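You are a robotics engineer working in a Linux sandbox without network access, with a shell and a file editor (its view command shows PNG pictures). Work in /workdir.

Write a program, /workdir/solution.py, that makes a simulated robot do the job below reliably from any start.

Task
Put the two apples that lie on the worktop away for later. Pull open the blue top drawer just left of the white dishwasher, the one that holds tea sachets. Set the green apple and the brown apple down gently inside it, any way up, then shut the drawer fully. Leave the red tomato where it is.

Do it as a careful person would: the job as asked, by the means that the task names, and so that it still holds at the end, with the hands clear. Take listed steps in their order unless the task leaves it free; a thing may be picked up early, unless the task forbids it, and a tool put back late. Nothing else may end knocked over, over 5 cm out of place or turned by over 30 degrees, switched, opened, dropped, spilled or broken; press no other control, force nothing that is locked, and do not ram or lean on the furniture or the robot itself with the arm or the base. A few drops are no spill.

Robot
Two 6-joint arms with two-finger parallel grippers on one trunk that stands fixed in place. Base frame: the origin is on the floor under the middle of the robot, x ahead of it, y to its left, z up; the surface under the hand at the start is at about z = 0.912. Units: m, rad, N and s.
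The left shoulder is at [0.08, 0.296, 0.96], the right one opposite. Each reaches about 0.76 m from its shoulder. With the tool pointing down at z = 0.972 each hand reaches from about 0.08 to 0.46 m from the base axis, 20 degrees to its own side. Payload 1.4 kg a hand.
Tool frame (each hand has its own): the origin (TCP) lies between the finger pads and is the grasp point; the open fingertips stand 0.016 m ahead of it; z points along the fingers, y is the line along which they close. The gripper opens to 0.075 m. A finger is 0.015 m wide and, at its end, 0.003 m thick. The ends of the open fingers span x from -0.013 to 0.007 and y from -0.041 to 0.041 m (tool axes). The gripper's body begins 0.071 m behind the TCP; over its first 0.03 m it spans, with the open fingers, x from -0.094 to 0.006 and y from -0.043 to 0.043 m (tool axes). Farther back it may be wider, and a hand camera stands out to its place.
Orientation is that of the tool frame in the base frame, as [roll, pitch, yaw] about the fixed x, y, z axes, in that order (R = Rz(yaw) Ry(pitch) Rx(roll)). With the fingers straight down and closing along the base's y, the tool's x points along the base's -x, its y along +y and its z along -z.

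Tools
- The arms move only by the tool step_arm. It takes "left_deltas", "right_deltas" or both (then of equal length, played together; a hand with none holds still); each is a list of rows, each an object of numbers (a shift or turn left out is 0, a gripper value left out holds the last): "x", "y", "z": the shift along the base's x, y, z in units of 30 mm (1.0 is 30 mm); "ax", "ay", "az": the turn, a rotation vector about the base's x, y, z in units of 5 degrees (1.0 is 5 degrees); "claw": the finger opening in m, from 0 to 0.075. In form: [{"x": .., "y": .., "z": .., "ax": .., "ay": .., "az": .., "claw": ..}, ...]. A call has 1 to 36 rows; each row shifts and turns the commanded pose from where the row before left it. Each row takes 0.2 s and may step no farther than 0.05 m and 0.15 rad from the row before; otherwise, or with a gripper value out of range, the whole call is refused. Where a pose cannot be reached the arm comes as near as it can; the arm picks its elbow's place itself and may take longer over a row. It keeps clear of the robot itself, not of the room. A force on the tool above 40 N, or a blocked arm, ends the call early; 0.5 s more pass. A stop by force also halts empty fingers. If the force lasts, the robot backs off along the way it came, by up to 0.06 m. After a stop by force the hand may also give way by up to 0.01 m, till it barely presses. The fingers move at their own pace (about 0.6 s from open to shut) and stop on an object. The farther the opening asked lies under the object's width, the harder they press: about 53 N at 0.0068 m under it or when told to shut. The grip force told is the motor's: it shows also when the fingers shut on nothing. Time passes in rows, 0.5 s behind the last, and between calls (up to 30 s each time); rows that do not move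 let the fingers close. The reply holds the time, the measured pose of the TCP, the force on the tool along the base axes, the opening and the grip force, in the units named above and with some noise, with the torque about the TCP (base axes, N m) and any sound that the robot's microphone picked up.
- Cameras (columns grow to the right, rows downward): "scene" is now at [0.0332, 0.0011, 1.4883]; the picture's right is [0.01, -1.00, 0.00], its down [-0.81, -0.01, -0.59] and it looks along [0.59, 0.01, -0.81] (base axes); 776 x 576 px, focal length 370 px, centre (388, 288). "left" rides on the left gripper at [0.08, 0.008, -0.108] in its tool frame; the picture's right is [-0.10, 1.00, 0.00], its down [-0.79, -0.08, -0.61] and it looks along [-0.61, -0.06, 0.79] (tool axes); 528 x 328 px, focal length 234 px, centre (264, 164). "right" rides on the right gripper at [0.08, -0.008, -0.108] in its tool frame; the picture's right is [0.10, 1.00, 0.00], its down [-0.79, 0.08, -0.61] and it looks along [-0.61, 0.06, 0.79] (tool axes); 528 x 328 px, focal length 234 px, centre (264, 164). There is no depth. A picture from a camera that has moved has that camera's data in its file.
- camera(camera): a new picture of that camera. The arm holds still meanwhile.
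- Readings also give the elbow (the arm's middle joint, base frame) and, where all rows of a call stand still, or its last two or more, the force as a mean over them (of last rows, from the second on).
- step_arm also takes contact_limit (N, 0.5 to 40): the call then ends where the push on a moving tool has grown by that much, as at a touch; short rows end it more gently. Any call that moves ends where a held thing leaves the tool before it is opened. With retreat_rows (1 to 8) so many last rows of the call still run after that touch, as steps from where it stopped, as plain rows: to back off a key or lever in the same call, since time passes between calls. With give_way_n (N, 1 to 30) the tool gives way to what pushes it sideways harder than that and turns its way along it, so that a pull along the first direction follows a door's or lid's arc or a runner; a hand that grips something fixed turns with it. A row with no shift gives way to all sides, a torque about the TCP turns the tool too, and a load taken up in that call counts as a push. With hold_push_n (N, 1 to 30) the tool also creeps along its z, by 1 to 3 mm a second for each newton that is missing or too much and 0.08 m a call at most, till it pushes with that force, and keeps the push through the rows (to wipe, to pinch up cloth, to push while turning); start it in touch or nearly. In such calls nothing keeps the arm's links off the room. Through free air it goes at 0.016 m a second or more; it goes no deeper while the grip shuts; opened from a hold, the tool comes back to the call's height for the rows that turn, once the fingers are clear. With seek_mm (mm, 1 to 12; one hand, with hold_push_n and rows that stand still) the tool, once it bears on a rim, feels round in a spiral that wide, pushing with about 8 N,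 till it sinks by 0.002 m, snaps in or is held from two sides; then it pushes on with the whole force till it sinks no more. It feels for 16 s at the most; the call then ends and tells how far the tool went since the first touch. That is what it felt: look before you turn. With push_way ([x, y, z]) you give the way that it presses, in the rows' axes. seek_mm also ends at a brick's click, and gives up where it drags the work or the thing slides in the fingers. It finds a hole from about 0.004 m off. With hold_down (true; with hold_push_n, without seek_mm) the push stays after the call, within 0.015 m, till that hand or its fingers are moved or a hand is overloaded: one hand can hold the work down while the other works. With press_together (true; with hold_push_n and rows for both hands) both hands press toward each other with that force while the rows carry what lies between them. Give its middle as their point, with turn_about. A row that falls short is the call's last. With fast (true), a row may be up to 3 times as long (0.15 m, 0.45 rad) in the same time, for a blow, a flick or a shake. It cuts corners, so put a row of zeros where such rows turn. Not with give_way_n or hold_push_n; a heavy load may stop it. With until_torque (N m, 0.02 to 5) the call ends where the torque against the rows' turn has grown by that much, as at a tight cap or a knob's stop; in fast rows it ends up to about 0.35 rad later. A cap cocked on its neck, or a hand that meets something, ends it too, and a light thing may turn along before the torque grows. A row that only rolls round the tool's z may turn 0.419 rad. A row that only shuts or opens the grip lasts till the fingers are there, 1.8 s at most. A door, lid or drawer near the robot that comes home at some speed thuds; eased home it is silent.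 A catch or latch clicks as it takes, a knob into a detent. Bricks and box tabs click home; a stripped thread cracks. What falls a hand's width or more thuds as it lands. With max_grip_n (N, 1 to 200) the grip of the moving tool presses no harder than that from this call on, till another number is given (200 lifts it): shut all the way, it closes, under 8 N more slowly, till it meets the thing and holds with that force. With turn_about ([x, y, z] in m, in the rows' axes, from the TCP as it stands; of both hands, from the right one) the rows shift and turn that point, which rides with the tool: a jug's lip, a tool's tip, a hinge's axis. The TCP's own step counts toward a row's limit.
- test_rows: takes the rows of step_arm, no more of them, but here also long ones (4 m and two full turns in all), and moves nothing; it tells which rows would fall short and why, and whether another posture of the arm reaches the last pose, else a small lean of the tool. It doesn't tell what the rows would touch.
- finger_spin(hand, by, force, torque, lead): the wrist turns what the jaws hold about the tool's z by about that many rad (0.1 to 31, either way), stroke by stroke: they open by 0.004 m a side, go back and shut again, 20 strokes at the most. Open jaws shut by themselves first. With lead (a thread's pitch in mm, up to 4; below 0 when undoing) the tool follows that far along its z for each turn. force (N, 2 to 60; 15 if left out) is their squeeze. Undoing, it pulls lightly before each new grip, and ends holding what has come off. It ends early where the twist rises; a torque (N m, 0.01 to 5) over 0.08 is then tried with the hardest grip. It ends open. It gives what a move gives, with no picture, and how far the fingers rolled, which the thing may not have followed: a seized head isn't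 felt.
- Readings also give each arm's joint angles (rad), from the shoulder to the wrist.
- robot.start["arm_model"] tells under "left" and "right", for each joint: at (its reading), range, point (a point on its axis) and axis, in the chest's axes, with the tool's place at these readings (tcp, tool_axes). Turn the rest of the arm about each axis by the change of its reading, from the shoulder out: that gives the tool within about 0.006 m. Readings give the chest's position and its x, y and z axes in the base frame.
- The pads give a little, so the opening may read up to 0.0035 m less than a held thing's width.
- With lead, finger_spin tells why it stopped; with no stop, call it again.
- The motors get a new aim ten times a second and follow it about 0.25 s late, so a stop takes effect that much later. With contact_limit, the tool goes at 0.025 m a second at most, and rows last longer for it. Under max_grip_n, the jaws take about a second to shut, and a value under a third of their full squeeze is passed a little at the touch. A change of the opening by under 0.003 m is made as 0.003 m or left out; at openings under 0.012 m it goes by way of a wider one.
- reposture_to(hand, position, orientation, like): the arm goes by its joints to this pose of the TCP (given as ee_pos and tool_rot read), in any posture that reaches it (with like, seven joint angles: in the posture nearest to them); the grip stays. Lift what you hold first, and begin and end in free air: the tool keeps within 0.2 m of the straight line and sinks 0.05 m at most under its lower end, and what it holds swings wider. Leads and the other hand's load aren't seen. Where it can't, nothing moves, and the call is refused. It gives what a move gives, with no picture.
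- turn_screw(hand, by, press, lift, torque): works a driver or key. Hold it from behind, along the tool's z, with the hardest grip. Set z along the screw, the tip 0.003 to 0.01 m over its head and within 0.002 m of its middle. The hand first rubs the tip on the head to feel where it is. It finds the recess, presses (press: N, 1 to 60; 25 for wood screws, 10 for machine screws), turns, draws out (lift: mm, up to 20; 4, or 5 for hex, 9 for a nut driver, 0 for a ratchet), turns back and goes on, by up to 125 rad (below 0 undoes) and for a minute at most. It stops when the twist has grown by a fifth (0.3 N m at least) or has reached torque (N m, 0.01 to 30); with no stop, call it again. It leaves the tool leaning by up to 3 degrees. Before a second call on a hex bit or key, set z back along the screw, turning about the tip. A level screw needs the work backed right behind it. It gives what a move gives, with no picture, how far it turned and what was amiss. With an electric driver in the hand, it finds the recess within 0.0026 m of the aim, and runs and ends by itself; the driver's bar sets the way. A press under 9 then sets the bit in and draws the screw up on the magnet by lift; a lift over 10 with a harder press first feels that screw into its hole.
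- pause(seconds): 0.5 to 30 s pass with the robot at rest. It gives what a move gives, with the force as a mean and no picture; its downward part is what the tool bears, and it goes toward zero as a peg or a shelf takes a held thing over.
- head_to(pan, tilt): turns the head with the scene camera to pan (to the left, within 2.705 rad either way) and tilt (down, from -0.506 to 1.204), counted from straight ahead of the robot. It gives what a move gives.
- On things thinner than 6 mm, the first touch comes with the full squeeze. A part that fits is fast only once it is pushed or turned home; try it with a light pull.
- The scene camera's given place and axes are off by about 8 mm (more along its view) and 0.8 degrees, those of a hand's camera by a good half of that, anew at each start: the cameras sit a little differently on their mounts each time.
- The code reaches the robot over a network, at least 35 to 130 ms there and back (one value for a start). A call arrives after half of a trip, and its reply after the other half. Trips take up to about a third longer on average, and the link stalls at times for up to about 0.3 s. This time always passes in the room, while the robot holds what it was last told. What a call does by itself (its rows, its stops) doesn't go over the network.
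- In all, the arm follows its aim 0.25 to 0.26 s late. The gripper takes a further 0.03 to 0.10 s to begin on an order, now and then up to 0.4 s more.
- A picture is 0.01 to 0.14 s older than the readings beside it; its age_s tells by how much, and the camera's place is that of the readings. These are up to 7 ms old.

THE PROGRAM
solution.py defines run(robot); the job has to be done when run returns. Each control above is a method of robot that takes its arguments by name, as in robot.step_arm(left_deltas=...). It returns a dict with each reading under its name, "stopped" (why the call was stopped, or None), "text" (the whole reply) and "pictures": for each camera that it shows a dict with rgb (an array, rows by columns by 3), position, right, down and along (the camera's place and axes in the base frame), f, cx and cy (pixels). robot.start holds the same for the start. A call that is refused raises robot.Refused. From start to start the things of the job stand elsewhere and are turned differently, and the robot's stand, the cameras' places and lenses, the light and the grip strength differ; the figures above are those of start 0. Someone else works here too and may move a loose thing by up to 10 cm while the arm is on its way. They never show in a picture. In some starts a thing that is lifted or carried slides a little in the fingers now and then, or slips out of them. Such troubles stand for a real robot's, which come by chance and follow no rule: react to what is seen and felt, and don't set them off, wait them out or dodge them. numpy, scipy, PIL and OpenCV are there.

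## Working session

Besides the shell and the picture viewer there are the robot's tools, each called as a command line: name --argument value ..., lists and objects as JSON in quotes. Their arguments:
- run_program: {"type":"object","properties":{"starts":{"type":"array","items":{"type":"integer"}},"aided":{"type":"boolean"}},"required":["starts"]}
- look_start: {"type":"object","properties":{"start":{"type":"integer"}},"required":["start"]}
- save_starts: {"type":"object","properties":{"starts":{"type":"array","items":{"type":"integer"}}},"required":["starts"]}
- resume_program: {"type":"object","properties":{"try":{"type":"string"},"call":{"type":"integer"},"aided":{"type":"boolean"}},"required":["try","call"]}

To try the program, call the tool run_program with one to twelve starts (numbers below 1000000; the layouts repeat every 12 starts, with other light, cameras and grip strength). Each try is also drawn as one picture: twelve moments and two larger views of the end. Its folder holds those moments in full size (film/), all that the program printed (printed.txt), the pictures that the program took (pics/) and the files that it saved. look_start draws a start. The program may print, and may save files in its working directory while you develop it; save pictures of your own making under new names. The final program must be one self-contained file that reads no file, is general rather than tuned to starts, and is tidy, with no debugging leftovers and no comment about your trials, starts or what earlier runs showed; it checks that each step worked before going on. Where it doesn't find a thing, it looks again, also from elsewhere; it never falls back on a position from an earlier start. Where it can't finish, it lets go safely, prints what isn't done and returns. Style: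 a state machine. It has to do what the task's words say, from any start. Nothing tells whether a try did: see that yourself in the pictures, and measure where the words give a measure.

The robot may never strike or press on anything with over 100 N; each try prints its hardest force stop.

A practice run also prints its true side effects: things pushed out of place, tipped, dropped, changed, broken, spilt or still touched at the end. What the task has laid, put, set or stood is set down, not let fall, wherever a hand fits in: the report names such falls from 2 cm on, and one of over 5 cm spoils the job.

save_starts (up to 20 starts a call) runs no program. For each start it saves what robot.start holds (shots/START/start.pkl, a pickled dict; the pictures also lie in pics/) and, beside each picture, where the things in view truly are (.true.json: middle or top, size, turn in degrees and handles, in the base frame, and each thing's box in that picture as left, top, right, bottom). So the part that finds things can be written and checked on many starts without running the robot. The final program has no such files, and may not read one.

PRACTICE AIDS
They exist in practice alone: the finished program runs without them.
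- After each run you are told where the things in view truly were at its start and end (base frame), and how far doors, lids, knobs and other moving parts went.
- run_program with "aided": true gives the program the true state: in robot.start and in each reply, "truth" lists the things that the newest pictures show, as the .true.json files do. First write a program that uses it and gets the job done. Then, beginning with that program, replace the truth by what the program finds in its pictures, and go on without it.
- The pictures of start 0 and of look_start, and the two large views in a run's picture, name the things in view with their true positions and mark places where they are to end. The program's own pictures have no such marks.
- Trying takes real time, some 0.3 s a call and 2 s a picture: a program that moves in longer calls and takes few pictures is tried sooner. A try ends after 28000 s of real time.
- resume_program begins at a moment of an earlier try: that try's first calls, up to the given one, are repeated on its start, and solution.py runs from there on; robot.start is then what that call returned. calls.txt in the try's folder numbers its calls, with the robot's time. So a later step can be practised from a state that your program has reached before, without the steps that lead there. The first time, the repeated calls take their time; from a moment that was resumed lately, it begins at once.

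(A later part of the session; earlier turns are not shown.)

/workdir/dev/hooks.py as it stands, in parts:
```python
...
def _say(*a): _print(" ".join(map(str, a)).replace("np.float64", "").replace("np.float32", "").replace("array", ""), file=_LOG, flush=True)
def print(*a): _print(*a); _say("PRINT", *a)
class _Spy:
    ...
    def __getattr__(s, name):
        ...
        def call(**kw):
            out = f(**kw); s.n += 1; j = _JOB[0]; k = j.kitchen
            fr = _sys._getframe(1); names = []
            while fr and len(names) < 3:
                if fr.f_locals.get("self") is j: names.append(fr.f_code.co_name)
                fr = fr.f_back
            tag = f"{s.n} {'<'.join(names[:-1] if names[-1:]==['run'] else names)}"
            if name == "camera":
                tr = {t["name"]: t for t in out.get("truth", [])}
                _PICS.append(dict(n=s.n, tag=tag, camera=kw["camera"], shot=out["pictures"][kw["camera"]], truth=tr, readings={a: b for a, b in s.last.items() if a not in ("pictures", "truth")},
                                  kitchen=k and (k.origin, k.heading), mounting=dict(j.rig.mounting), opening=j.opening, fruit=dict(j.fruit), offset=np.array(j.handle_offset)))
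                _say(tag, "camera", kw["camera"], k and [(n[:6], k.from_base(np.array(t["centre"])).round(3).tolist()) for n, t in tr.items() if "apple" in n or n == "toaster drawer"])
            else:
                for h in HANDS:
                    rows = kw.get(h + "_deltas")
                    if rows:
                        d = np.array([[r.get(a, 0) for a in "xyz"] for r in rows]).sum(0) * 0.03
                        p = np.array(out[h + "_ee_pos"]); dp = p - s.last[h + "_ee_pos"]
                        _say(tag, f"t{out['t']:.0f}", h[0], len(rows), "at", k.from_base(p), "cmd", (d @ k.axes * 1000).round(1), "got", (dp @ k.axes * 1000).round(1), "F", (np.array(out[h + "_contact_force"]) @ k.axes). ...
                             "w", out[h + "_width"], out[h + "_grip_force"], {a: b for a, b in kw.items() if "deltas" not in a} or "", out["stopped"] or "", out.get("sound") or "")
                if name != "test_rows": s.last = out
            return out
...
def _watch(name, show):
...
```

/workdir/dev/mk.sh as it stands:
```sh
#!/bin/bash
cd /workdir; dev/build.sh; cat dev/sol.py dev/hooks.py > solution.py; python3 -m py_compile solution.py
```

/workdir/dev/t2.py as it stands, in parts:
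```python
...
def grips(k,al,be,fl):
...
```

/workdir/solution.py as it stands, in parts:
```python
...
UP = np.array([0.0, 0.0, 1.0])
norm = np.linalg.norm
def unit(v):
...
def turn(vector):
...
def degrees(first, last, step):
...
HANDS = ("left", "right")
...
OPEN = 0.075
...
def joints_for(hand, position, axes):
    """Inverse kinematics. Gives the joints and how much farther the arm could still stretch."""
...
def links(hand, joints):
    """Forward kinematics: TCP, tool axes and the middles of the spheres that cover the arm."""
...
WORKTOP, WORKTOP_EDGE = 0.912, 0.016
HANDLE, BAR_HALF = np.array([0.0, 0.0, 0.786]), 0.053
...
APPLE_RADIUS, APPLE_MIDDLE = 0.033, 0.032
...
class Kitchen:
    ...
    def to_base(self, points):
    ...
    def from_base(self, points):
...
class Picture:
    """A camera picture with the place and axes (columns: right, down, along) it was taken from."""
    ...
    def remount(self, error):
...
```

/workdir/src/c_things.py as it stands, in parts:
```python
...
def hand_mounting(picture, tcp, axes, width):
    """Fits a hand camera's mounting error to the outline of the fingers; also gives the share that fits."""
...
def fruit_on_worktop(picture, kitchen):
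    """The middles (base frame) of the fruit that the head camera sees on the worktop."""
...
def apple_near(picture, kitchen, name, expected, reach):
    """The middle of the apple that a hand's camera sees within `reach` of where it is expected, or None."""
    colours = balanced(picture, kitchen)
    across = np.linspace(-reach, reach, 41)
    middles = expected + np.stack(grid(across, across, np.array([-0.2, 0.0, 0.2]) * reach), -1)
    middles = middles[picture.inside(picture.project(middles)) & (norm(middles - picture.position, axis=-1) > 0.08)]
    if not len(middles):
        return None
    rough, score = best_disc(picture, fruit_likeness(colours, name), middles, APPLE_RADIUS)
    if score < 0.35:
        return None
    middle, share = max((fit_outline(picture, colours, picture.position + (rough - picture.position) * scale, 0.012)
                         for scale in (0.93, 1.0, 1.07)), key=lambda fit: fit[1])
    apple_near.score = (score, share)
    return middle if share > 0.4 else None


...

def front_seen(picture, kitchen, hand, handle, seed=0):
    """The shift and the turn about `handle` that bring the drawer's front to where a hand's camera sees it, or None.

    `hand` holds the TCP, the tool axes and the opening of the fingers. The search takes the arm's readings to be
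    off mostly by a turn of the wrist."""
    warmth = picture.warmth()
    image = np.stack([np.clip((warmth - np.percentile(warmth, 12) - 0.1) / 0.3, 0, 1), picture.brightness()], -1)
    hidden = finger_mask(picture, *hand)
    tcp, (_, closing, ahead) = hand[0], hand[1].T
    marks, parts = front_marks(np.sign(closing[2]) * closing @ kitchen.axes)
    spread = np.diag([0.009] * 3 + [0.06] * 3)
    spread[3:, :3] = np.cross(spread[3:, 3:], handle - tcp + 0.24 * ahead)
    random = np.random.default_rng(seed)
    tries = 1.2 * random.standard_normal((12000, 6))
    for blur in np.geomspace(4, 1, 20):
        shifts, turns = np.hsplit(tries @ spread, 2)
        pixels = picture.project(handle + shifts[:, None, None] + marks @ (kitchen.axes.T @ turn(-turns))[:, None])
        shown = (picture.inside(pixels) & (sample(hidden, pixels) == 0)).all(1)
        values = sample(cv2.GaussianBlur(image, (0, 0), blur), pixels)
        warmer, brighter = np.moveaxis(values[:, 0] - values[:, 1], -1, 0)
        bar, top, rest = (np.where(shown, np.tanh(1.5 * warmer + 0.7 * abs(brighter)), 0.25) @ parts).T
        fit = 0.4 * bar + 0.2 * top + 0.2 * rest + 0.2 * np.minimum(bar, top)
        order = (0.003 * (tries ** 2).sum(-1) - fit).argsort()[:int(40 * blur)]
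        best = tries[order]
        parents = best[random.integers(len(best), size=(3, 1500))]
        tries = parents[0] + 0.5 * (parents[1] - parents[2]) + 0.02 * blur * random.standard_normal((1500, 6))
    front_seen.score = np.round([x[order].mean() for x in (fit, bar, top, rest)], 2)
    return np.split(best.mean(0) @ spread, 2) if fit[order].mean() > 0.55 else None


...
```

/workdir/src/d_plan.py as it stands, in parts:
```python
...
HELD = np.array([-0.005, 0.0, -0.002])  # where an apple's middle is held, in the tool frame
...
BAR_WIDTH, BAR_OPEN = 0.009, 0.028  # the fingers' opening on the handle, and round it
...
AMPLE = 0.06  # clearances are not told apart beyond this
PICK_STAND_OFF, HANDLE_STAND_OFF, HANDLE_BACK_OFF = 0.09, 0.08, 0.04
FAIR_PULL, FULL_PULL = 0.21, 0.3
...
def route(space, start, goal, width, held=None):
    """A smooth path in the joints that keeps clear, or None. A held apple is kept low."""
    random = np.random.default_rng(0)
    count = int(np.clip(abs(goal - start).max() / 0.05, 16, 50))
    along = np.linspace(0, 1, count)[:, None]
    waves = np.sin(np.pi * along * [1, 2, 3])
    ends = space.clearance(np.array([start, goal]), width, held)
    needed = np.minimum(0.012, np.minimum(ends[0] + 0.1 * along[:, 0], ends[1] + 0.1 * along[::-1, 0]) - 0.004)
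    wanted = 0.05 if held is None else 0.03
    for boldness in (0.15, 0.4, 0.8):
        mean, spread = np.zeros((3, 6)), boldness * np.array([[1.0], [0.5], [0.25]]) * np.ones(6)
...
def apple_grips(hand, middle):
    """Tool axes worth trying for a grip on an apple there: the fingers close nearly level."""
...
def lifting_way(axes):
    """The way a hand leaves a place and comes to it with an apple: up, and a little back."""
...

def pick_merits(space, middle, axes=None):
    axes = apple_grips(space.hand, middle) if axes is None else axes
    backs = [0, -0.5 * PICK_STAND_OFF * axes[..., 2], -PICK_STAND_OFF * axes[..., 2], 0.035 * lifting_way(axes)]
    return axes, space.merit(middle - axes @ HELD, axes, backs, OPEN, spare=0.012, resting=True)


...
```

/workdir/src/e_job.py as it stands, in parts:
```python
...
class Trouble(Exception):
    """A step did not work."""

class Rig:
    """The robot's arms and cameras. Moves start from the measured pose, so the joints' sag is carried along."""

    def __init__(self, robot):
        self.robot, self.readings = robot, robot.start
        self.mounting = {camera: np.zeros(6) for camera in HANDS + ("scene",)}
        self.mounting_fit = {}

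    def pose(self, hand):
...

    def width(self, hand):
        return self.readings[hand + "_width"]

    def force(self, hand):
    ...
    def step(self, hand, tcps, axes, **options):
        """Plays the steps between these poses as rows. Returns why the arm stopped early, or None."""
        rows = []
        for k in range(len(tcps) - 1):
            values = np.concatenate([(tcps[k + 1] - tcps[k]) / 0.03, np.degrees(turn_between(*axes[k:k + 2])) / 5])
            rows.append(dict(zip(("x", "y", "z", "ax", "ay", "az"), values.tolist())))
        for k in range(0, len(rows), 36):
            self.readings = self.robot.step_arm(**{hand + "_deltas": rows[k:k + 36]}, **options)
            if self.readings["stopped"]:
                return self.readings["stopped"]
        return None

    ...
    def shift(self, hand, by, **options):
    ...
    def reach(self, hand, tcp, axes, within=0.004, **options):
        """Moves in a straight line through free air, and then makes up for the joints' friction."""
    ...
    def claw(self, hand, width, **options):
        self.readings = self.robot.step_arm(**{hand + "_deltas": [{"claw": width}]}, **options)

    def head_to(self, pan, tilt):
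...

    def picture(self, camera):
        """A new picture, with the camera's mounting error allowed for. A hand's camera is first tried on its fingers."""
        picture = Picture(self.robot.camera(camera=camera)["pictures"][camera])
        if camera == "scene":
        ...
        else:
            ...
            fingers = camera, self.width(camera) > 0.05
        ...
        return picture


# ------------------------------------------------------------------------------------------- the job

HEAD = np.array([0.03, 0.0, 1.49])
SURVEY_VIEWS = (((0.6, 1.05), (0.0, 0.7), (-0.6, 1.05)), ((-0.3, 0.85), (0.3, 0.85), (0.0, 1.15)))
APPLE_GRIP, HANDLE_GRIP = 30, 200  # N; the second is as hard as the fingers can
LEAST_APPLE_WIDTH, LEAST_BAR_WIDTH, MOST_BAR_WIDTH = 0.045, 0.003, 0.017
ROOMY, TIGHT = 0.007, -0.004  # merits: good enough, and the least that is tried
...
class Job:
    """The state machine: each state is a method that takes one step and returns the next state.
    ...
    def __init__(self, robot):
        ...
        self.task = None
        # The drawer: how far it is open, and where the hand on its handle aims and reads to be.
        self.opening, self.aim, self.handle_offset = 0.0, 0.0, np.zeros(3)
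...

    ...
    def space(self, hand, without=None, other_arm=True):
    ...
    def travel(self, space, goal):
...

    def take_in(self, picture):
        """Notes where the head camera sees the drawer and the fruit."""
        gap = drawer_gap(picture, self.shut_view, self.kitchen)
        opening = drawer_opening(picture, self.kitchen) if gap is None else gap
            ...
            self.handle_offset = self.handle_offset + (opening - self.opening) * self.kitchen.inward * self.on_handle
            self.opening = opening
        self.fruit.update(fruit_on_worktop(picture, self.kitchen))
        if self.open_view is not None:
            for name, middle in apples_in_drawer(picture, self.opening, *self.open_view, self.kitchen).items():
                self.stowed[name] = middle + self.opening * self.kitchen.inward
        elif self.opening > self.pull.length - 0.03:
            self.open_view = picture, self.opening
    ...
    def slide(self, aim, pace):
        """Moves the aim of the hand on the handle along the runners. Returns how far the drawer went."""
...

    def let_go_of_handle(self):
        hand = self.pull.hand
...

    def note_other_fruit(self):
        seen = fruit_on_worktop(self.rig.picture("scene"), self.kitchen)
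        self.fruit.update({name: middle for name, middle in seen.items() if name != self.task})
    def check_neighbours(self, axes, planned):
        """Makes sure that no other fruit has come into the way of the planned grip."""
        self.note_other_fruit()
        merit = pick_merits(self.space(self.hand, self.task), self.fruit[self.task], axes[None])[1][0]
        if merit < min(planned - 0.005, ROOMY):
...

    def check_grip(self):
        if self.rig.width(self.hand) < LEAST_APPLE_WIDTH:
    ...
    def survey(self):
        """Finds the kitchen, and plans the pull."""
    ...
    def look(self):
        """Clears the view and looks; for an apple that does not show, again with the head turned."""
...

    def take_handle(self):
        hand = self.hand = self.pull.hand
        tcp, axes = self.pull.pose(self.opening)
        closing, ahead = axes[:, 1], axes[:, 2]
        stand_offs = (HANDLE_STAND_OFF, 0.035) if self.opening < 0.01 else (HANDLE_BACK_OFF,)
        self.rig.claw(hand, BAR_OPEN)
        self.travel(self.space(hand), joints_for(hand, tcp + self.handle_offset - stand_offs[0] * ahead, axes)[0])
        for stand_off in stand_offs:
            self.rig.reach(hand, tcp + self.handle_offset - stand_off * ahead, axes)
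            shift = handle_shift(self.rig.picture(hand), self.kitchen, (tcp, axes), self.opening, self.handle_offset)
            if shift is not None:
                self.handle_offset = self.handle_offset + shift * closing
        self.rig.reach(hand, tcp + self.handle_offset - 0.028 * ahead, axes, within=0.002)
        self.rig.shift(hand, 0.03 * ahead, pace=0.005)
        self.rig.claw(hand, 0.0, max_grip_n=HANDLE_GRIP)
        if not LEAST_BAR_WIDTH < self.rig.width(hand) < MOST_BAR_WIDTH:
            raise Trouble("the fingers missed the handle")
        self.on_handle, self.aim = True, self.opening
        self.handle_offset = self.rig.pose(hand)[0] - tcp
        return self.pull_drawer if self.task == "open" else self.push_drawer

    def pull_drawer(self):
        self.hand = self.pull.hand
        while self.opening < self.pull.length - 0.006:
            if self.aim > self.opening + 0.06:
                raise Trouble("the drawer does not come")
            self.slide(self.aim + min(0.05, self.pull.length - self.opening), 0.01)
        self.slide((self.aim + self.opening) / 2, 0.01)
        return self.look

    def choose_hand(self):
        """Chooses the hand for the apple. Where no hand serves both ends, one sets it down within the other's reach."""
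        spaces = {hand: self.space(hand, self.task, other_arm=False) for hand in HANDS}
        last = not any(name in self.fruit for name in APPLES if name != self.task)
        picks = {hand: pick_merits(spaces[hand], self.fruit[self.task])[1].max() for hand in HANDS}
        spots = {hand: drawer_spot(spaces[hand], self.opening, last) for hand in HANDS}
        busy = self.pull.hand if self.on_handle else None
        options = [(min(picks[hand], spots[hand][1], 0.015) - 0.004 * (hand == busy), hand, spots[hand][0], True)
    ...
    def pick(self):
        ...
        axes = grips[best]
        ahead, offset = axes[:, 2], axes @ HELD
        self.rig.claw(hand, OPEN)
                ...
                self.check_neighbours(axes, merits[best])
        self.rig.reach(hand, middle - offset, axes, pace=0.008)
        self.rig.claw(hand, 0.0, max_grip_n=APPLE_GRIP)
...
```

```bash
cd /workdir; python3 - <<'E'
def sub(s,a,b):
    assert s.count(a)==1,(s.count(a),a)
    return s.replace(a,b)
def between(s,a,b,new):
    return s[:s.index(a)]+new+s[s.index(b):]
s=open('src/c_things.py').read()
s=sub(s,", handle, seed=0)",", handle)");s=sub(s,"default_rng(seed)","default_rng(0)")
s=sub(s,"np.array([-0.2, 0.0, 0.2]) * reach","np.array([-0.4, 0.0, 0.4]) * reach")
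open('src/c_things.py','w').write(s)

s=open('src/d_plan.py').read()
s=sub(s,"PICK_STAND_OFF, HANDLE_STAND_OFF, HANDLE_BACK_OFF = 0.09, 0.08, 0.04","HANDLE_STAND_OFF, HANDLE_BACK_OFF = 0.095, 0.04")
s=sub(s,'''def pick_merits(space, middle, axes=None):
    axes = apple_grips(space.hand, middle) if axes is None else axes
    backs = [0, -0.5 * PICK_STAND_OFF * axes[..., 2], -PICK_STAND_OFF * axes[..., 2], 0.035 * lifting_way(axes)]
''','''def stand_offs(axes):
    """Where the hand stops to look on its way to an apple, counted from where it grips."""
    return [0.015 * UP - 0.085 * axes[..., 2], -0.045 * axes[..., 2], -0.022 * axes[..., 2]]


def pick_merits(space, middle, axes=None):
    axes = apple_grips(space.hand, middle) if axes is None else axes
    backs = stand_offs(axes)[:2] + [0, 0.035 * lifting_way(axes)]
''')
open('src/d_plan.py','w').write(s)

s=open('src/e_job.py').read()
s=between(s,"class Rig:","    def width(self, hand)",'''JOINT_SPREAD = np.radians([1.2, 1.2, 1.5, 3.0, 2.0, 3.0])  # how far the joints' readings are off, as a rule


class Rig:
    """The robot's arms and cameras. Moves start from the measured pose, so the joints' sag is carried along.

    Poses are corrected for the errors of the joints' readings, as far as the hand cameras have shown them."""

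    def __init__(self, robot):
        self.robot, self.readings = robot, robot.start
        self.mounting = {camera: np.zeros(6) for camera in HANDS + ("scene",)}
        self.mounting_fit = {}
        self.joint_errors = {hand: np.zeros(6) for hand in HANDS}
        self.sightings = {hand: [] for hand in HANDS}

    def read_pose(self, hand):
        return (np.array(self.readings[hand + "_ee_pos"]),
                Rotation.from_euler("xyz", self.readings[hand + "_tool_rot"]).as_matrix())

    def joints(self, hand):
        return joints_for(hand, *self.read_pose(hand))[0] + self.joint_errors[hand]

    def pose(self, hand):
        return links(hand, self.joints(hand))[:2]

    def calibrate(self, hand, seen, known, spread):
        """Refits the joints' errors, with points of known place now seen by the hand. Gives where they then seem to be."""
        tcp, axes = self.pose(hand)
        sighting = self.joints(hand) - self.joint_errors[hand], (seen - tcp) @ axes
        self.sightings[hand].append((sighting, known, spread))

        def place(errors, joints, points):
            origin, frame, _ = links(hand, joints + errors)
            return origin + points @ frame.T

        def misfit(errors):
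            return np.concatenate([errors / JOINT_SPREAD] + [((place(errors, *each) - truly) / leeway).ravel()
                                                             for each, truly, leeway in self.sightings[hand]])

        self.joint_errors[hand] = least_squares(misfit, self.joint_errors[hand], loss="soft_l1", f_scale=2).x
        return place(self.joint_errors[hand], *sighting)

''')
s=sub(s,'''        rows = []
        for k in range(len(tcps) - 1):''','''        tcps, axes, _ = links(hand, joints_for(hand, tcps, axes)[0] - self.joint_errors[hand])
        rows = []
        for k in range(len(tcps) - 1):''')
s=sub(s,'''        self.readings = self.robot.step_arm(**{hand + "_deltas": [{"claw": width}]}, **options)
''','''        for _ in range(3):
            self.readings = self.robot.step_arm(**{hand + "_deltas": [{"claw": width}]}, **options)
            if not self.readings["stopped"]:
                return
        raise Trouble(f"the {hand} fingers were stopped: {self.readings['stopped']}")
''')
s=between(s,"    def picture(self, camera):","\n\n# ------------------------------------------------------------------------------------------- the job",'''    def head_picture(self):
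        """A new picture of the head camera that knows what the arms hide."""
        picture = Picture(self.robot.camera(camera="scene")["pictures"]["scene"])
        picture.screen = tuple(np.concatenate(part) for part in zip(*map(self.spheres, HANDS)))
        picture.remount(self.mounting["scene"])
        return picture

    def hand_picture(self, hand):
        """A new picture of a hand's camera, whose mounting is first tried on the fingers in it."""
        picture = Picture(self.robot.camera(camera=hand)["pictures"][hand])
        (read_tcp, read_axes), (tcp, axes) = self.read_pose(hand), self.pose(hand)
        twist = axes @ read_axes.T
        picture.position, picture.axes = tcp + twist @ (picture.position - read_tcp), twist @ picture.axes
        error, fit = hand_mounting(picture, tcp, axes, self.width(hand))
        fingers = hand, self.width(hand) > 0.05
        if fit > self.mounting_fit.get(fingers, 0.6):
            self.mounting[hand], self.mounting_fit[fingers] = error, fit
        picture.remount(self.mounting[hand])
        return picture
''')
s=s.replace('self.rig.picture("scene")','self.rig.head_picture()')
s=sub(s,'''    def take_in(self, picture):
        """Notes where the head camera sees the drawer and the fruit."""
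        gap =''','''    def note_opening(self, picture):
        gap =''')
s=sub(s,'''            self.opening = opening
        self.fruit.update(fruit_on_worktop(picture''','''            self.opening = opening

    def take_in(self, picture):
        """Notes where the head camera sees the drawer and the fruit."""
        self.note_opening(picture)
        self.fruit.update(fruit_on_worktop(picture''')
s=between(s,"    def note_other_fruit(self):","    def check_grip(self):",'''    def sight_handle(self):
        """Corrects the arm by where its camera sees the drawer's front. Returns whether it does see it."""
        hand, handle = self.pull.hand, self.kitchen.to_base(HANDLE - [self.opening, 0, 0])
        seen = front_seen(self.rig.hand_picture(hand), self.kitchen, (*self.rig.pose(hand), self.rig.width(hand)), handle)
        if seen is not None:
            cross = 0.12 * np.array([UP, -UP, self.kitchen.leftward, -self.kitchen.leftward])
            points = self.rig.calibrate(hand, handle + seen[0] + cross @ turn(seen[1]).T, handle + cross, 0.005)
            self.handle_offset = points.mean(0) - handle
        return seen is not None

    def sight_apple(self, expected, leeway):
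        seen = apple_near(self.rig.hand_picture(self.hand), self.kitchen, self.task, expected, leeway)
        if seen is None or norm(seen - expected) > leeway:
            raise Trouble(f"the {self.task} is not where it was")
        return seen

    def first_sight_of_apple(self):
        """Looks with hand and head at once, and corrects the arm: only in height if the head's view is blocked."""
        seen = self.sight_apple(self.fruit[self.task], 0.045)
        fruit = fruit_on_worktop(self.rig.head_picture(), self.kitchen)
        self.fruit.update(fruit)
        sideways = 0.004 if self.task in fruit else 1.0
        seen = self.rig.calibrate(self.hand, seen, self.fruit[self.task], [sideways, sideways, 0.0025])
        self.fruit[self.task] = np.append(seen[:2], WORKTOP + APPLE_MIDDLE)
        return seen

''')
s=between(s,"    def take_handle(self):","    def choose_hand(self):",'''    def take_handle(self):
        """Closes in on the handle in stages, with a look by the hand's camera at each, and grips it."""
        hand = self.hand = self.pull.hand
        tcp, axes = self.pull.pose(self.opening)
        ahead = axes[:, 2]
        backs = (HANDLE_STAND_OFF, HANDLE_BACK_OFF) if self.opening < 0.01 else (HANDLE_BACK_OFF,)
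        self.rig.claw(hand, BAR_OPEN)
        self.travel(self.space(hand), joints_for(hand, tcp + self.handle_offset - backs[0] * ahead, axes)[0])
        for back in backs:
            self.rig.reach(hand, tcp + self.handle_offset - back * ahead, axes)
            for aside in (0.015 * axes[:, 1], -0.03 * axes[:, 1], None):
                if self.sight_handle() or self.rig.sightings[hand]:
                    break
                if aside is None:
                    raise Trouble("the handle is not seen")
                self.rig.shift(hand, aside)
        self.rig.reach(hand, tcp + self.handle_offset - 0.03 * ahead, axes, within=0.002)
        stopped = self.rig.shift(hand, 0.03 * ahead, pace=0.005)
        if stopped:
            raise Trouble(f"the fingers did not get round the handle: {stopped}")
        self.rig.claw(hand, 0.0, max_grip_n=HANDLE_GRIP)
        if not LEAST_BAR_WIDTH < self.rig.width(hand) < MOST_BAR_WIDTH:
            raise Trouble("the fingers missed the handle")
        self.on_handle, self.aim = True, self.opening
        self.handle_offset = self.rig.pose(hand)[0] - tcp
        return self.pull_drawer if self.task == "open" else self.push_drawer

    def pull_drawer(self):
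        """Pulls the drawer out; shortly before the end the head camera tells how far it has come."""
        self.hand = self.pull.hand
        self.pull_to(self.pull.length - 0.04)
        self.note_opening(self.rig.head_picture())
        self.pull_to(self.pull.length)
        self.slide((self.aim + self.opening) / 2, 0.01)
        return self.look

''')
s=sub(s,'''    def let_go_of_handle(self):''','''    def pull_to(self, opening):
        while self.opening < opening - 0.006:
            if self.aim > self.opening + 0.06:
                raise Trouble("the drawer does not come")
            self.slide(self.aim + min(0.05, opening - self.opening), 0.01)

    def let_go_of_handle(self):''')
s=between(s,"        ahead, offset = axes[:, 2], axes @ HELD","        self.rig.reach(hand, middle - offset, axes, pace=0.008)",'''        offset, (far, *nearer) = axes @ HELD, stand_offs(axes)
        self.rig.claw(hand, OPEN)
        self.travel(self.space(hand), joints_for(hand, middle - offset + far, axes)[0])
        self.rig.reach(hand, middle - offset + far, axes, within=0.008)
        middle = self.first_sight_of_apple()
        merit = pick_merits(self.space(hand, self.task), self.fruit[self.task], axes[None])[1][0]
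        if merit < min(merits[best] - 0.008, ROOMY):
            raise Trouble(f"there is no longer room for that grip on the {self.task}")
        for back in nearer:
            self.rig.reach(hand, middle - offset + back, axes, within=0.001 + 0.05 * norm(back))
            middle = self.sight_apple(middle, 0.005 + 0.35 * norm(back))
''')
s=sub(s,"        self.note_other_fruit()\n        space = self.space(hand)","        seen = fruit_on_worktop(self.rig.head_picture(), self.kitchen)\n        self.fruit.update({name: middle for name, middle in seen.items() if name != self.task})\n        space = self.space(hand)")
s=sub(s,"# The drawer: how far it is open, and where the hand on its handle aims and reads to be.","# The drawer: how far it is open, where the hand on its handle aims, and how far off that hand reads.")
open('src/e_job.py','w').write(s)

s=open('dev/hooks.py').read()
import re
s=re.sub(r'_watch\("handle_near".*','''_watch("front_seen", lambda o, *a: (None if o is None else ((o[0] @ a[2][1] * 1000).round(1), np.degrees(o[1] @ a[2][1]).round(1)), front_seen.score))
_cal = Rig.calibrate
def _calibrate(rig, hand, seen, known, spread):
    out = _cal(rig, hand, seen, known, spread); m = lambda v: (np.reshape(v - known, (-1, 3)).mean(0) @ _JOB[0].kitchen.axes * 1000).round()
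    _say("    calibrate", hand, m(seen), "->", m(out), np.degrees(rig.joint_errors[hand]).round(1), spread); return out
Rig.calibrate = _calibrate''',s)
s=sub(s,'offset=np.array(j.handle_offset)','offset=np.array(j.handle_offset), errors=dict(j.rig.joint_errors)')
s=sub(s,'''                        _say(tag, f"t{out['t']:.0f}", h[0], len(rows), "at", k.from_base(p),''','''                        p = links(h, joints_for(h, p, Rotation.from_euler("xyz", out[h + "_tool_rot"]).as_matrix())[0] + j.rig.joint_errors[h])[0]
                        _say(tag, f"t{out['t']:.0f}", h[0], len(rows), "at", k.from_base(p),''')
open('dev/hooks.py','w').write(s)
E
./dev/mk.sh; cd dev; python3 t8.py | grep pull; cd ..; cat > dev/touch.py <<'E'

def run(robot):
    job = _JOB[0] = Job(_Spy(robot))
    try:
        job.survey(); job.look(); job.task = "open"
        rig = job.rig; shift = rig.shift
        def touch(hand, by, **kw):
            if abs(norm(by) - 0.03) > 1e-6 or "pace" not in kw: return shift(hand, by, **kw)
            a = unit(by); shift(hand, 0.012 * a, pace=0.005); tcp, axes = job.pull.pose(0); out = []
            for i in range(16):
                st = shift(hand, 0.003 * a); e = (rig.pose(hand)[0] - tcp - job.handle_offset) @ axes * 1000
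                out.append(f"{e[2]:.1f}/{-rig.force(hand) @ a:.0f}")
                if st or -rig.force(hand) @ a > 20: break
            print("touch", job.pull.side, np.degrees([job.pull.tilts[0], job.pull.slants[0]]).round(), *out, e.round())
            shift(hand, -0.01 * a)
        rig.shift = touch
        job.take_handle(); print("width", rig.width("left")); job.pull_drawer()
        print("opening by arm", round(job.opening, 4)); job.look(); print("seen", round(job.opening, 4))
    except Exception:
        print(_tb.format_exc()[-600:])
    finally:
        _pickle.dump(_PICS, open("pics.pkl", "wb"))
E
cat dev/touch.py >> solution.py; cd /tmp && python3 -c "
import runpy; runpy.run_path('/workdir/solution.py')" && echo ok
```

```text
1 pull 0.3 [45. 45. 45. 45. 45. 45. 45. 45. 45. 45. 45.] [35. 35. 35. 35. 35. 35. 35. 35. 40. 40. 40.] -1.0 [ 0.0002 -0.012   0.7828]
0 pull 0.3 [40. 40. 40. 40. 40. 40. 40. 40. 40. 40. 40.] [35. 35. 35. 35. 35. 35. 35. 35. 40. 40. 40.] -1.0 [ 0.0002 -0.012   0.7828]
6 pull 0.29 [30. 30. 30. 30. 30. 30. 30. 30. 30. 30.] [30. 30. 30. 30. 30. 30. 30. 35. 35. 35.] 1.0 [ 0.0002 -0.012   0.7828]
2 pull 0.3 [35. 35. 35. 35. 35. 35. 35. 35. 35. 35. 35.] [35. 35. 35. 35. 35. 35. 35. 35. 40. 40. 40.] -1.0 [ 0.0002 -0.012   0.7828]
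5 pull 0.22 [55. 55. 55. 55. 65. 70. 70. 70.] [-10. -10. -10. -10. -10. -10. -10. -10.] -1.0 [0.0002 0.012  0.7892]
ok
```

run_program --starts '[1,7,6,10]' --aided true

```text
start 1: the program ran to its end; ended at 59 s after 43 calls; force stops 1, the hardest at 48 N; side effects: toaster drawer is still touched; pantry rack is still touched; picture: runs/016_start1/film.png
truly, at the start (base frame, m): toaster drawer middle [0.776, -0.145, 0.771], slid to 0.0 (shut 0.0, open 0.34); greening apple middle [0.457, -0.482, 0.94], turned -49.0 degrees; russet apple middle [0.294, -0.554, 0.94], turned 50.0 degrees; dishwasher start button middle [0.194, -0.448, 0.806], slid to -0.0 (shut 0.0, open 0.002); dishwasher cancel button middle [0.24, -0.402, 0.806], slid to -0.0 (shut 0.0, open 0.002); dishwasher quick button middle [0.296, -0.346, 0.806], slid to -0.0 (shut 0.0, open 0.002); plum tomato middle [0.408, -0.648, 0.932], turned -134.0 degrees; dishwasher normal button middle [0.325, -0.317, 0.806], slid to -0.0 (shut 0.0, open 0.002); dishwasher heavy button middle [0.353, -0.289, 0.806], slid to -0.0 (shut 0.0, open 0.002); disposer switch middle [0.038, -0.626, 0.791], turned to -24.0 degrees (shut -24.0, open 24.0)
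truly, at the end (base frame, m): toaster drawer middle [0.579, 0.053, 0.771], slid to 0.2788 (shut 0.0, open 0.34); greening apple middle [0.457, -0.482, 0.94], turned -49.0 degrees; toaster drawer inside top [0.623, 0.009, 0.748], turned -135.0 degrees; russet apple middle [0.294, -0.554, 0.94], turned 50.0 degrees; tea sachet middle [0.5, 0.132, 0.749], turned -135.0 degrees; tea sachet middle [0.549, 0.184, 0.749], turned -134.0 degrees; tea sachet middle [0.449, 0.081, 0.749], turned -132.0 degrees; tea sachet middle [0.559, 0.074, 0.749], turned -132.0 degrees; tea sachet middle [0.609, 0.124, 0.749], turned -137.0 degrees; tea sachet middle [0.506, 0.023, 0.749], turned -131.0 degrees; tea sachet middle [0.615, 0.016, 0.749], turned -131.0 degrees; tea sachet middle [0.666, 0.067, 0.749], turned -132.0 degrees; tea sachet middle [0.563, -0.033, 0.749], turned -138.0 degrees; pull-out pantry middle [0.485, 0.562, 0.806], slid to -0.0 (shut 0.0, open 0.5); dishwasher start button middle [0.194, -0.448, 0.806], slid to -0.0 (shut 0.0, open 0.002); plum tomato middle [0.408, -0.648, 0.932], turned -134.0 degrees
truly, parts that move: toaster drawer slides from 0 (shut) to 340 (open) mm: 0 at the start, 0 to 278.8 on the way, 278.8 at the end; dishwasher start button slides from 0 (shut) to 2 (open) mm: -0 at the start, -0 to -0 on the way, -0 at the end; dishwasher cancel button slides from 0 (shut) to 2 (open) mm: -0 at the start, -0 to -0 on the way, -0 at the end; dishwasher quick button slides from 0 (shut) to 2 (open) mm: -0 at the start, -0 to -0 on the way, -0 at the end; dishwasher normal button slides from 0 (shut) to 2 (open) mm: -0 at the start, -0 to -0 on the way, -0 at the end; dishwasher heavy button slides from 0 (shut) to 2 (open) mm: -0 at the start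, -0 to -0 on the way, -0 at the end; disposer switch turns from -24 (shut) to 24 (open) degrees: -24 at the start, -24 to -24 on the way, -24 at the end; small pull-out board slides from 0 (shut) to 300 (open) mm: 0 at the start, 0 to 0 on the way, 0 at the end
touch -1.0 [45. 35.] -14.1/6 -11.3/10 -10.1/11 -8.2/11 -6.4/11 -3.0/15 0.3/12 2.7/12 5.7/13 6.5/15 7.6/18 8.6/24 [-2. 10.  9.]
width 0.0067
~~~~~~~~~~~^^
  File "solution.py", line 1344, in pull_drawer
    self.pull_to(self.pull.length)
    ~~~~~~~~~~~~^^^^^^^^^^^^^^^^^^
  File "solution.py", line 1198, in pull_to
    self.slide(self.aim + min(0.05, opening - self.opening), 0.01)
    ~~~~~~~~~~^^^^^^^^^^^^^^^^^^^^^^^^^^^^^^^^^^^^^^^^^^^^^^^^^^^^
  File "solution.py", line 1191, in slide
    raise Trouble(stopped or "the handle slipped from the fingers")
<run_path>.Trouble: stopped in row 2 (left hand): the force on the tool passed its limit at 48 N (the readings are from after the stop); the commanded pose is now the measured one

start 7: the program ran to its end; ended at 57 s after 40 calls; force stops 1, the hardest at 49 N; side effects: toaster drawer is still touched; pantry rack is still touched; picture: runs/016_start7/film.png
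truly, at the start (base frame, m): toaster drawer middle [0.811, -0.109, 0.771], slid to 0.0 (shut 0.0, open 0.34); greening apple middle [0.589, -0.235, 0.94], turned 106.0 degrees; russet apple middle [0.414, -0.491, 0.94], turned -72.0 degrees; dishwasher start button middle [0.229, -0.413, 0.806], slid to -0.0 (shut 0.0, open 0.002); dishwasher cancel button middle [0.275, -0.367, 0.806], slid to -0.0 (shut 0.0, open 0.002); dishwasher quick button middle [0.332, -0.31, 0.806], slid to -0.0 (shut 0.0, open 0.002); dishwasher normal button middle [0.36, -0.282, 0.806], slid to -0.0 (shut 0.0, open 0.002); dishwasher heavy button middle [0.388, -0.254, 0.806], slid to -0.0 (shut 0.0, open 0.002); plum tomato middle [0.619, -0.521, 0.932], turned -134.0 degrees
truly, at the end (base frame, m): toaster drawer middle [0.613, 0.09, 0.771], slid to 0.281 (shut 0.0, open 0.34); greening apple middle [0.589, -0.235, 0.94], turned 106.0 degrees; toaster drawer inside top [0.657, 0.046, 0.748], turned -135.0 degrees; russet apple middle [0.414, -0.491, 0.94], turned -72.0 degrees; tea sachet middle [0.534, 0.169, 0.749], turned -135.0 degrees; tea sachet middle [0.483, 0.118, 0.749], turned -132.0 degrees; tea sachet middle [0.583, 0.221, 0.749], turned -134.0 degrees; tea sachet middle [0.592, 0.111, 0.749], turned -132.0 degrees; tea sachet middle [0.539, 0.06, 0.749], turned -131.0 degrees; tea sachet middle [0.642, 0.161, 0.749], turned -137.0 degrees; tea sachet middle [0.649, 0.053, 0.749], turned -131.0 degrees; tea sachet middle [0.597, 0.004, 0.749], turned -138.0 degrees; tea sachet middle [0.7, 0.104, 0.749], turned -132.0 degrees; pull-out pantry middle [0.52, 0.597, 0.806], slid to -0.0 (shut 0.0, open 0.5); dishwasher start button middle [0.229, -0.413, 0.806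], slid to -0.0 (shut 0.0, open 0.002); dishwasher cancel button middle [0.275, -0.367, 0.806], slid to -0.0 (shut 0.0, open 0.002)
truly, parts that move: toaster drawer slides from 0 (shut) to 340 (open) mm: 0 at the start, 0 to 281 on the way, 281 at the end; dishwasher start button slides from 0 (shut) to 2 (open) mm: -0 at the start, -0 to -0 on the way, -0 at the end; dishwasher cancel button slides from 0 (shut) to 2 (open) mm: -0 at the start, -0 to -0 on the way, -0 at the end; dishwasher quick button slides from 0 (shut) to 2 (open) mm: -0 at the start, -0 to -0 on the way, -0 at the end; dishwasher normal button slides from 0 (shut) to 2 (open) mm: -0 at the start, -0 to -0 on the way, -0 at the end; dishwasher heavy button slides from 0 (shut) to 2 (open) mm: -0 at the start, -0 to -0 on the way, -0 at the end; small pull-out board slides from 0 (shut) to 300 (open) mm: 0 at the start, 0 to 0 on the way, 0 at the end; microwave zero key slides from 0 (shut) to 2 (open) mm: -0 at the start, -0 to -0 on the way, -0 at the end
touch -1.0 [40. 35.] -14.8/5 -12.7/6 -8.5/6 -5.4/11 -3.9/14 -2.4/11 0.1/11 3.0/14 5.5/15 6.2/20 [-2.  8.  6.]
width 0.0073
~~~~~~~~~~~^^
  File "solution.py", line 1344, in pull_drawer
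    self.pull_to(self.pull.length)
    ~~~~~~~~~~~~^^^^^^^^^^^^^^^^^^
  File "solution.py", line 1198, in pull_to
    self.slide(self.aim + min(0.05, opening - self.opening), 0.01)
    ~~~~~~~~~~^^^^^^^^^^^^^^^^^^^^^^^^^^^^^^^^^^^^^^^^^^^^^^^^^^^^
  File "solution.py", line 1191, in slide
    raise Trouble(stopped or "the handle slipped from the fingers")
<run_path>.Trouble: stopped in row 2 (left hand): the force on the tool passed its limit at 49 N (the readings are from after the stop); the commanded pose is now the measured one

start 6: the program ran to its end; ended at 52 s after 38 calls; force stops 0; side effects: toaster drawer is still touched; picture: runs/016_start6/film.png
truly, at the start (base frame, m): toaster drawer middle [0.847, -0.145, 0.771], slid to 0.0 (shut 0.0, open 0.34); greening apple middle [0.404, -0.402, 0.94], turned 61.0 degrees; dishwasher quick button middle [0.367, -0.346, 0.806], slid to -0.0 (shut 0.0, open 0.002); dishwasher normal button middle [0.395, -0.317, 0.806], slid to -0.0 (shut 0.0, open 0.002); dishwasher cancel button middle [0.31, -0.402, 0.806], slid to -0.0 (shut 0.0, open 0.002); dishwasher heavy button middle [0.424, -0.289, 0.806], slid to -0.0 (shut 0.0, open 0.002); dishwasher start button middle [0.264, -0.448, 0.806], slid to -0.0 (shut 0.0, open 0.002); pull-out pantry middle [0.555, 0.562, 0.806], slid to -0.0 (shut 0.0, open 0.5); dishwasher door middle [0.39, -0.362, 0.508], turned to 0.0 degrees (shut 0.0, open 88.0); disposer switch middle [0.109, -0.626, 0.791], turned to -24.0 degrees (shut -24.0, open 24.0); plum tomato middle [0.472, -0.655, 0.932], turned -134.0 degrees
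truly, at the end (base frame, m): toaster drawer middle [0.64, 0.062, 0.771], slid to 0.2922 (shut 0.0, open 0.34); greening apple middle [0.404, -0.402, 0.94], turned 61.0 degrees; toaster drawer inside top [0.684, 0.018, 0.748], turned -135.0 degrees; russet apple middle [0.401, -0.551, 0.94], turned 123.0 degrees; tea sachet middle [0.562, 0.141, 0.749], turned -135.0 degrees; tea sachet middle [0.511, 0.091, 0.749], turned -132.0 degrees; tea sachet middle [0.611, 0.193, 0.749], turned -134.0 degrees; tea sachet middle [0.62, 0.084, 0.749], turned -132.0 degrees; tea sachet middle [0.567, 0.032, 0.749], turned -131.0 degrees; tea sachet middle [0.67, 0.134, 0.749], turned -137.0 degrees; tea sachet middle [0.677, 0.026, 0.749], turned -131.0 degrees; tea sachet middle [0.625, -0.023, 0.749], turned -138.0 degrees; tea sachet middle [0.727, 0.076, 0.749], turned -132.0 degrees; pull-out pantry middle [0.555, 0.562, 0.806], slid to -0.0 (shut 0.0, open 0.5); plum tomato middle [0.472, -0.655, 0.932], turned -134.0 degrees; dishwasher start button middle [0.264, -0.448, 0.806], slid to -0.0 (shut 0.0, open 0.002)
truly, parts that move: toaster drawer slides from 0 (shut) to 340 (open) mm: 0 at the start, 0 to 292.2 on the way, 292.2 at the end; dishwasher quick button slides from 0 (shut) to 2 (open) mm: -0 at the start, -0 to -0 on the way, -0 at the end; dishwasher normal button slides from 0 (shut) to 2 (open) mm: -0 at the start, -0 to -0 on the way, -0 at the end; dishwasher cancel button slides from 0 (shut) to 2 (open) mm: -0 at the start, -0 to -0 on the way, -0 at the end; dishwasher heavy button slides from 0 (shut) to 2 (open) mm: -0 at the start, -0 to -0 on the way, -0 at the end; dishwasher start button slides from 0 (shut) to 2 (open) mm: -0 at the start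, -0 to -0 on the way, -0 at the end; pull-out pantry slides from 0 (shut) to 500 (open) mm: -0 at the start, -0 to -0 on the way, -0 at the end; dishwasher door turns from 0 (shut) to 88 (open) degrees: 0 at the start, 0 to 0 on the way, 0 at the end
touch 1.0 [30. 30.] -15.2/8 -12.2/10 -10.5/13 -8.4/15 -6.7/20 -5.5/24 [ 3. -4. -5.]
width 0.0112
opening by arm 0.2901
seen 0.292

start 10: the program ran to its end; ended at 55 s after 41 calls; force stops 0; side effects: toaster drawer is still touched; picture: runs/016_start10/film.png
truly, at the start (base frame, m): toaster drawer middle [0.601, 0.496, 0.771], slid to 0.0 (shut 0.0, open 0.34); greening apple middle [0.495, 0.224, 0.94], turned 105.0 degrees; russet apple middle [0.602, 0.026, 0.94], turned 14.0 degrees; disposer switch middle [0.42, -0.366, 0.791], turned to -24.0 degrees (shut -24.0, open 24.0); dishwasher start button middle [0.404, -0.13, 0.806], slid to -0.0 (shut 0.0, open 0.002); dishwasher cancel button middle [0.404, -0.065, 0.806], slid to -0.0 (shut 0.0, open 0.002); dishwasher quick button middle [0.404, 0.015, 0.806], slid to -0.0 (shut 0.0, open 0.002); pull-out pantry middle [-0.105, 0.79, 0.806], slid to 0.0 (shut 0.0, open 0.5); dishwasher normal button middle [0.404, 0.055, 0.806], slid to -0.0 (shut 0.0, open 0.002); dishwasher heavy button middle [0.404, 0.095, 0.806], slid to -0.0 (shut 0.0, open 0.002); microwave door middle [0.556, 0.753, 1.054], turned to 0.0 degrees (shut 0.0, open 95.0)
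truly, at the end (base frame, m): toaster drawer middle [0.383, 0.496, 0.771], slid to 0.2176 (shut 0.0, open 0.34); greening apple middle [0.495, 0.224, 0.94], turned 105.0 degrees; toaster drawer inside top [0.445, 0.496, 0.748], turned -90.0 degrees; russet apple middle [0.602, 0.026, 0.94], turned 14.0 degrees; tea sachet middle [0.272, 0.497, 0.749], turned -90.0 degrees; tea sachet middle [0.27, 0.569, 0.749], turned -89.0 degrees; tea sachet middle [0.271, 0.425, 0.749], turned -87.0 degrees; tea sachet middle [0.354, 0.498, 0.749], turned -87.0 degrees; tea sachet middle [0.354, 0.568, 0.749], turned -92.0 degrees; tea sachet middle [0.353, 0.424, 0.749], turned -86.0 degrees; disposer switch middle [0.42, -0.366, 0.791], turned to -24.0 degrees (shut -24.0, open 24.0); tea sachet middle [0.435, 0.497, 0.749], turned -86.0 degrees; tea sachet middle [0.435, 0.568, 0.749], turned -87.0 degrees; tea sachet middle [0.433, 0.425, 0.749], turned -93.0 degrees; dishwasher start button middle [0.404, -0.13, 0.806], slid to -0.0 (shut 0.0, open 0.002); pull-out pantry middle [-0.105, 0.79, 0.806], slid to 0.0 (shut 0.0, open 0.5)
truly, parts that move: toaster drawer slides from 0 (shut) to 340 (open) mm: 0 at the start, 0 to 221.4 on the way, 217.6 at the end; disposer switch turns from -24 (shut) to 24 (open) degrees: -24 at the start, -24 to -24 on the way, -24 at the end; dishwasher start button slides from 0 (shut) to 2 (open) mm: -0 at the start, -0 to -0 on the way, -0 at the end; dishwasher cancel button slides from 0 (shut) to 2 (open) mm: -0 at the start, -0 to -0 on the way, -0 at the end; dishwasher quick button slides from 0 (shut) to 2 (open) mm: -0 at the start, -0 to -0 on the way, -0 at the end; pull-out pantry slides from 0 (shut) to 500 (open) mm: 0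 at the start, 0 to 0 on the way, 0 at the end; dishwasher normal button slides from 0 (shut) to 2 (open) mm: -0 at the start, -0 to -0 on the way, -0 at the end; dishwasher heavy button slides from 0 (shut) to 2 (open) mm: -0 at the start, -0 to -0 on the way, -0 at the end
touch -1.0 [ 55. -10.] -12.4/2 -10.5/2 -7.5/3 -6.3/4 -4.6/4 -2.0/6 -1.8/9 -1.5/11 -1.3/14 -1.2/16 -0.9/18 -0.7/21 [ 1.  3. -1.]
width 0.0076
opening by arm 0.2139
seen 0.217
```

```bash
cd /workdir/runs; for r in 016_start1 016_start7 016_start6 016_start10; do echo $r; grep -E "front_seen|calibrate|drawer_opening" $r/log.txt | cut -c1-170; done; grep -E "pull_" 016_start7/log.txt | grep -v camera | cut -c1-160; ls 016_start7 016_start7/film
```

```text
016_start1
    front_seen ((([ -8.4, -28.5, -14.7]), ([ 5.8, -0.7, -7.1])), ([0.77, 0.81, 0.83, 0.6 ])) 1.5s
    calibrate left [ 8. -1. 32.] -> [-2. -1.  1.] [ 0.5  2.4 -0.7  2.1 -0.5  4.2] 0.005
    front_seen ((([ 0.3,  5.7, -5.6]), ([ 1.6,  0.2, -1.8])), ([0.74, 0.94, 0.72, 0.41])) 1.3s
    calibrate left [-7. -3. -1.] -> [-5. -2. -0.] [ 0.6  2.8 -1.9  2.7 -0.6  5. ] 0.005
    drawer_opening ((0.2599999999999998), (0.2595920677053579)) 0.0s
016_start7
    front_seen ((([  1.4, -16.2,  -5. ]), ([4.2, 1.5, 2.7])), ([0.79, 0.82, 0.95, 0.53])) 1.5s
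    calibrate left [ 8. -4. 14.] -> [-1. -0.  0.] [ 0.3  0.7 -0.1  1.9  0.6 -2.9] 0.005
    front_seen ((([ 0.3,  2.5, -7.3]), ([1.6, 2.2, 1.1])), ([0.8 , 0.9 , 0.84, 0.48])) 1.4s
    calibrate left [-6. -4.  2.] -> [-4. -3.  1.] [ 0.2  1.4 -1.   2.2  1.1 -3.4] 0.005
    drawer_opening ((0.2589999999999998), (0.2593668463230557)) 0.0s
016_start6
    front_seen ((([-9.2,  3.7, 10.3]), ([-1. , -0.8, -1. ])), ([0.83, 0.94, 0.77, 0.74])) 1.3s
    calibrate left [14. -3. -4.] -> [ 2.  1. -1.] [-0.3 -1.5  1.7  0.9  2.   0.1] 0.005
    front_seen ((([-3.8,  2.8,  0.8]), ([ 1. , -1.8,  1.7])), ([0.74, 0.94, 0.72, 0.4 ])) 1.3s
    calibrate left [ 4. -3.  1.] -> [ 2. -1.  0.] [-0.2 -1.2  1.9 -0.1  2.4 -0.4] 0.005
    drawer_opening ((0.24499999999999977), (0.25022328548156375)) 0.0s
    drawer_opening ((0.29199999999999976), (0.2900873471882391)) 0.0s
016_start10
    front_seen ((([-19.2,  -3.3,  -8.9]), ([ 1.3, -1.3,  3.5])), ([0.72, 0.9 , 0.71, 0.38])) 1.6s
    calibrate left [-0. 20.  6.] -> [-1.  1.  0.] [-1.4  0.4  1.1  0.8 -0.3 -2.3] 0.005
    front_seen ((([-1.2,  2.1, -1. ]), ([1. , 1.5, 2.2])), ([0.73, 0.95, 0.65, 0.43])) 1.5s
    calibrate left [-2.  1. -1.] -> [-1.  1. -0.] [-1.8  0.2  1.3  0.7  0.3 -3.6] 0.005
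    drawer_opening ((0.17399999999999982), (0.1808206038652812)) 0.0s
    drawer_opening ((0.2169999999999998), (0.21394442382736445)) 0.1s
32 slide<pull_to<pull_drawer t46 l 5 at [-0.0406 -0.0067  0.7805] cmd [-50.5   0.1  -0.5] got [-44.3   0.1   0.7] F [11.  6.  0.] w 0.0069 51.8   
33 slide<pull_to<pull_drawer t48 l 5 at [-0.0894 -0.0059  0.7804] cmd [-50.4   0.2  -0.5] got [-49.2   0.9  -0.6] F [9. 4. 0.] w 0.0069 52.3   
34 slide<pull_to<pull_drawer t50 l 5 at [-0.1391 -0.0063  0.78  ] cmd [-50.3   0.2  -0.5] got [-50.   -0.1  -0.9] F [ 7.  3. -1.] w 0.0069 52.4   
35 slide<pull_to<pull_drawer t51 l 5 at [-0.1906 -0.006   0.7802] cmd [-50.2   0.3  -0.4] got [-51.7   0.6  -0.3] F [ 5.  2. -0.] w 0.0069 51.5   
36 slide<pull_to<pull_drawer t53 l 5 at [-0.2396 -0.0052  0.7793] cmd [-50.3   0.7  -0.1] got [-49.1   1.1  -1.1] F [5. 3. 0.] w 0.0069 52.3   
37 slide<pull_to<pull_drawer t54 l 2 at [-0.2566 -0.0053  0.7795] cmd [-17.5   0.1  -0.1] got [-17.1   0.    0.1] F [5. 4. 0.] w 0.0069 51.5   
39 slide<pull_to<pull_drawer t56 l 5 at [-0.2823 -0.0059  0.7777] cmd [-41.1   0.4  -0.2] got [-25.7  -0.4  -1.9] F [24.  5. -4.] w 0.0069 51.9   
40 slide<pull_to<pull_drawer t57 l 2 at [-0.2797 -0.0051  0.7787] cmd [-15.4   0.2  -0.1] got [2.6 0.8 1.1] F [ 3. -0.  2.] w 0.0069 52.4  stopped in row 2 (lef
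  File "solution.py", line 1344, in pull_drawer
    self.pull_to(self.pull.length)
  File "solution.py", line 1198, in pull_to
016_start7:
calls.txt
film
film.png
log.txt
pics
pics.pkl
printed.txt
solution.py

016_start7/film:
00_0s.png
01_2s.png
02_5s.png
03_13s.png
04_18s.png
05_18s.png
06_29s.png
07_34s.png
08_39s.png
09_44s.png
10_54s.png
11_57s.png
```

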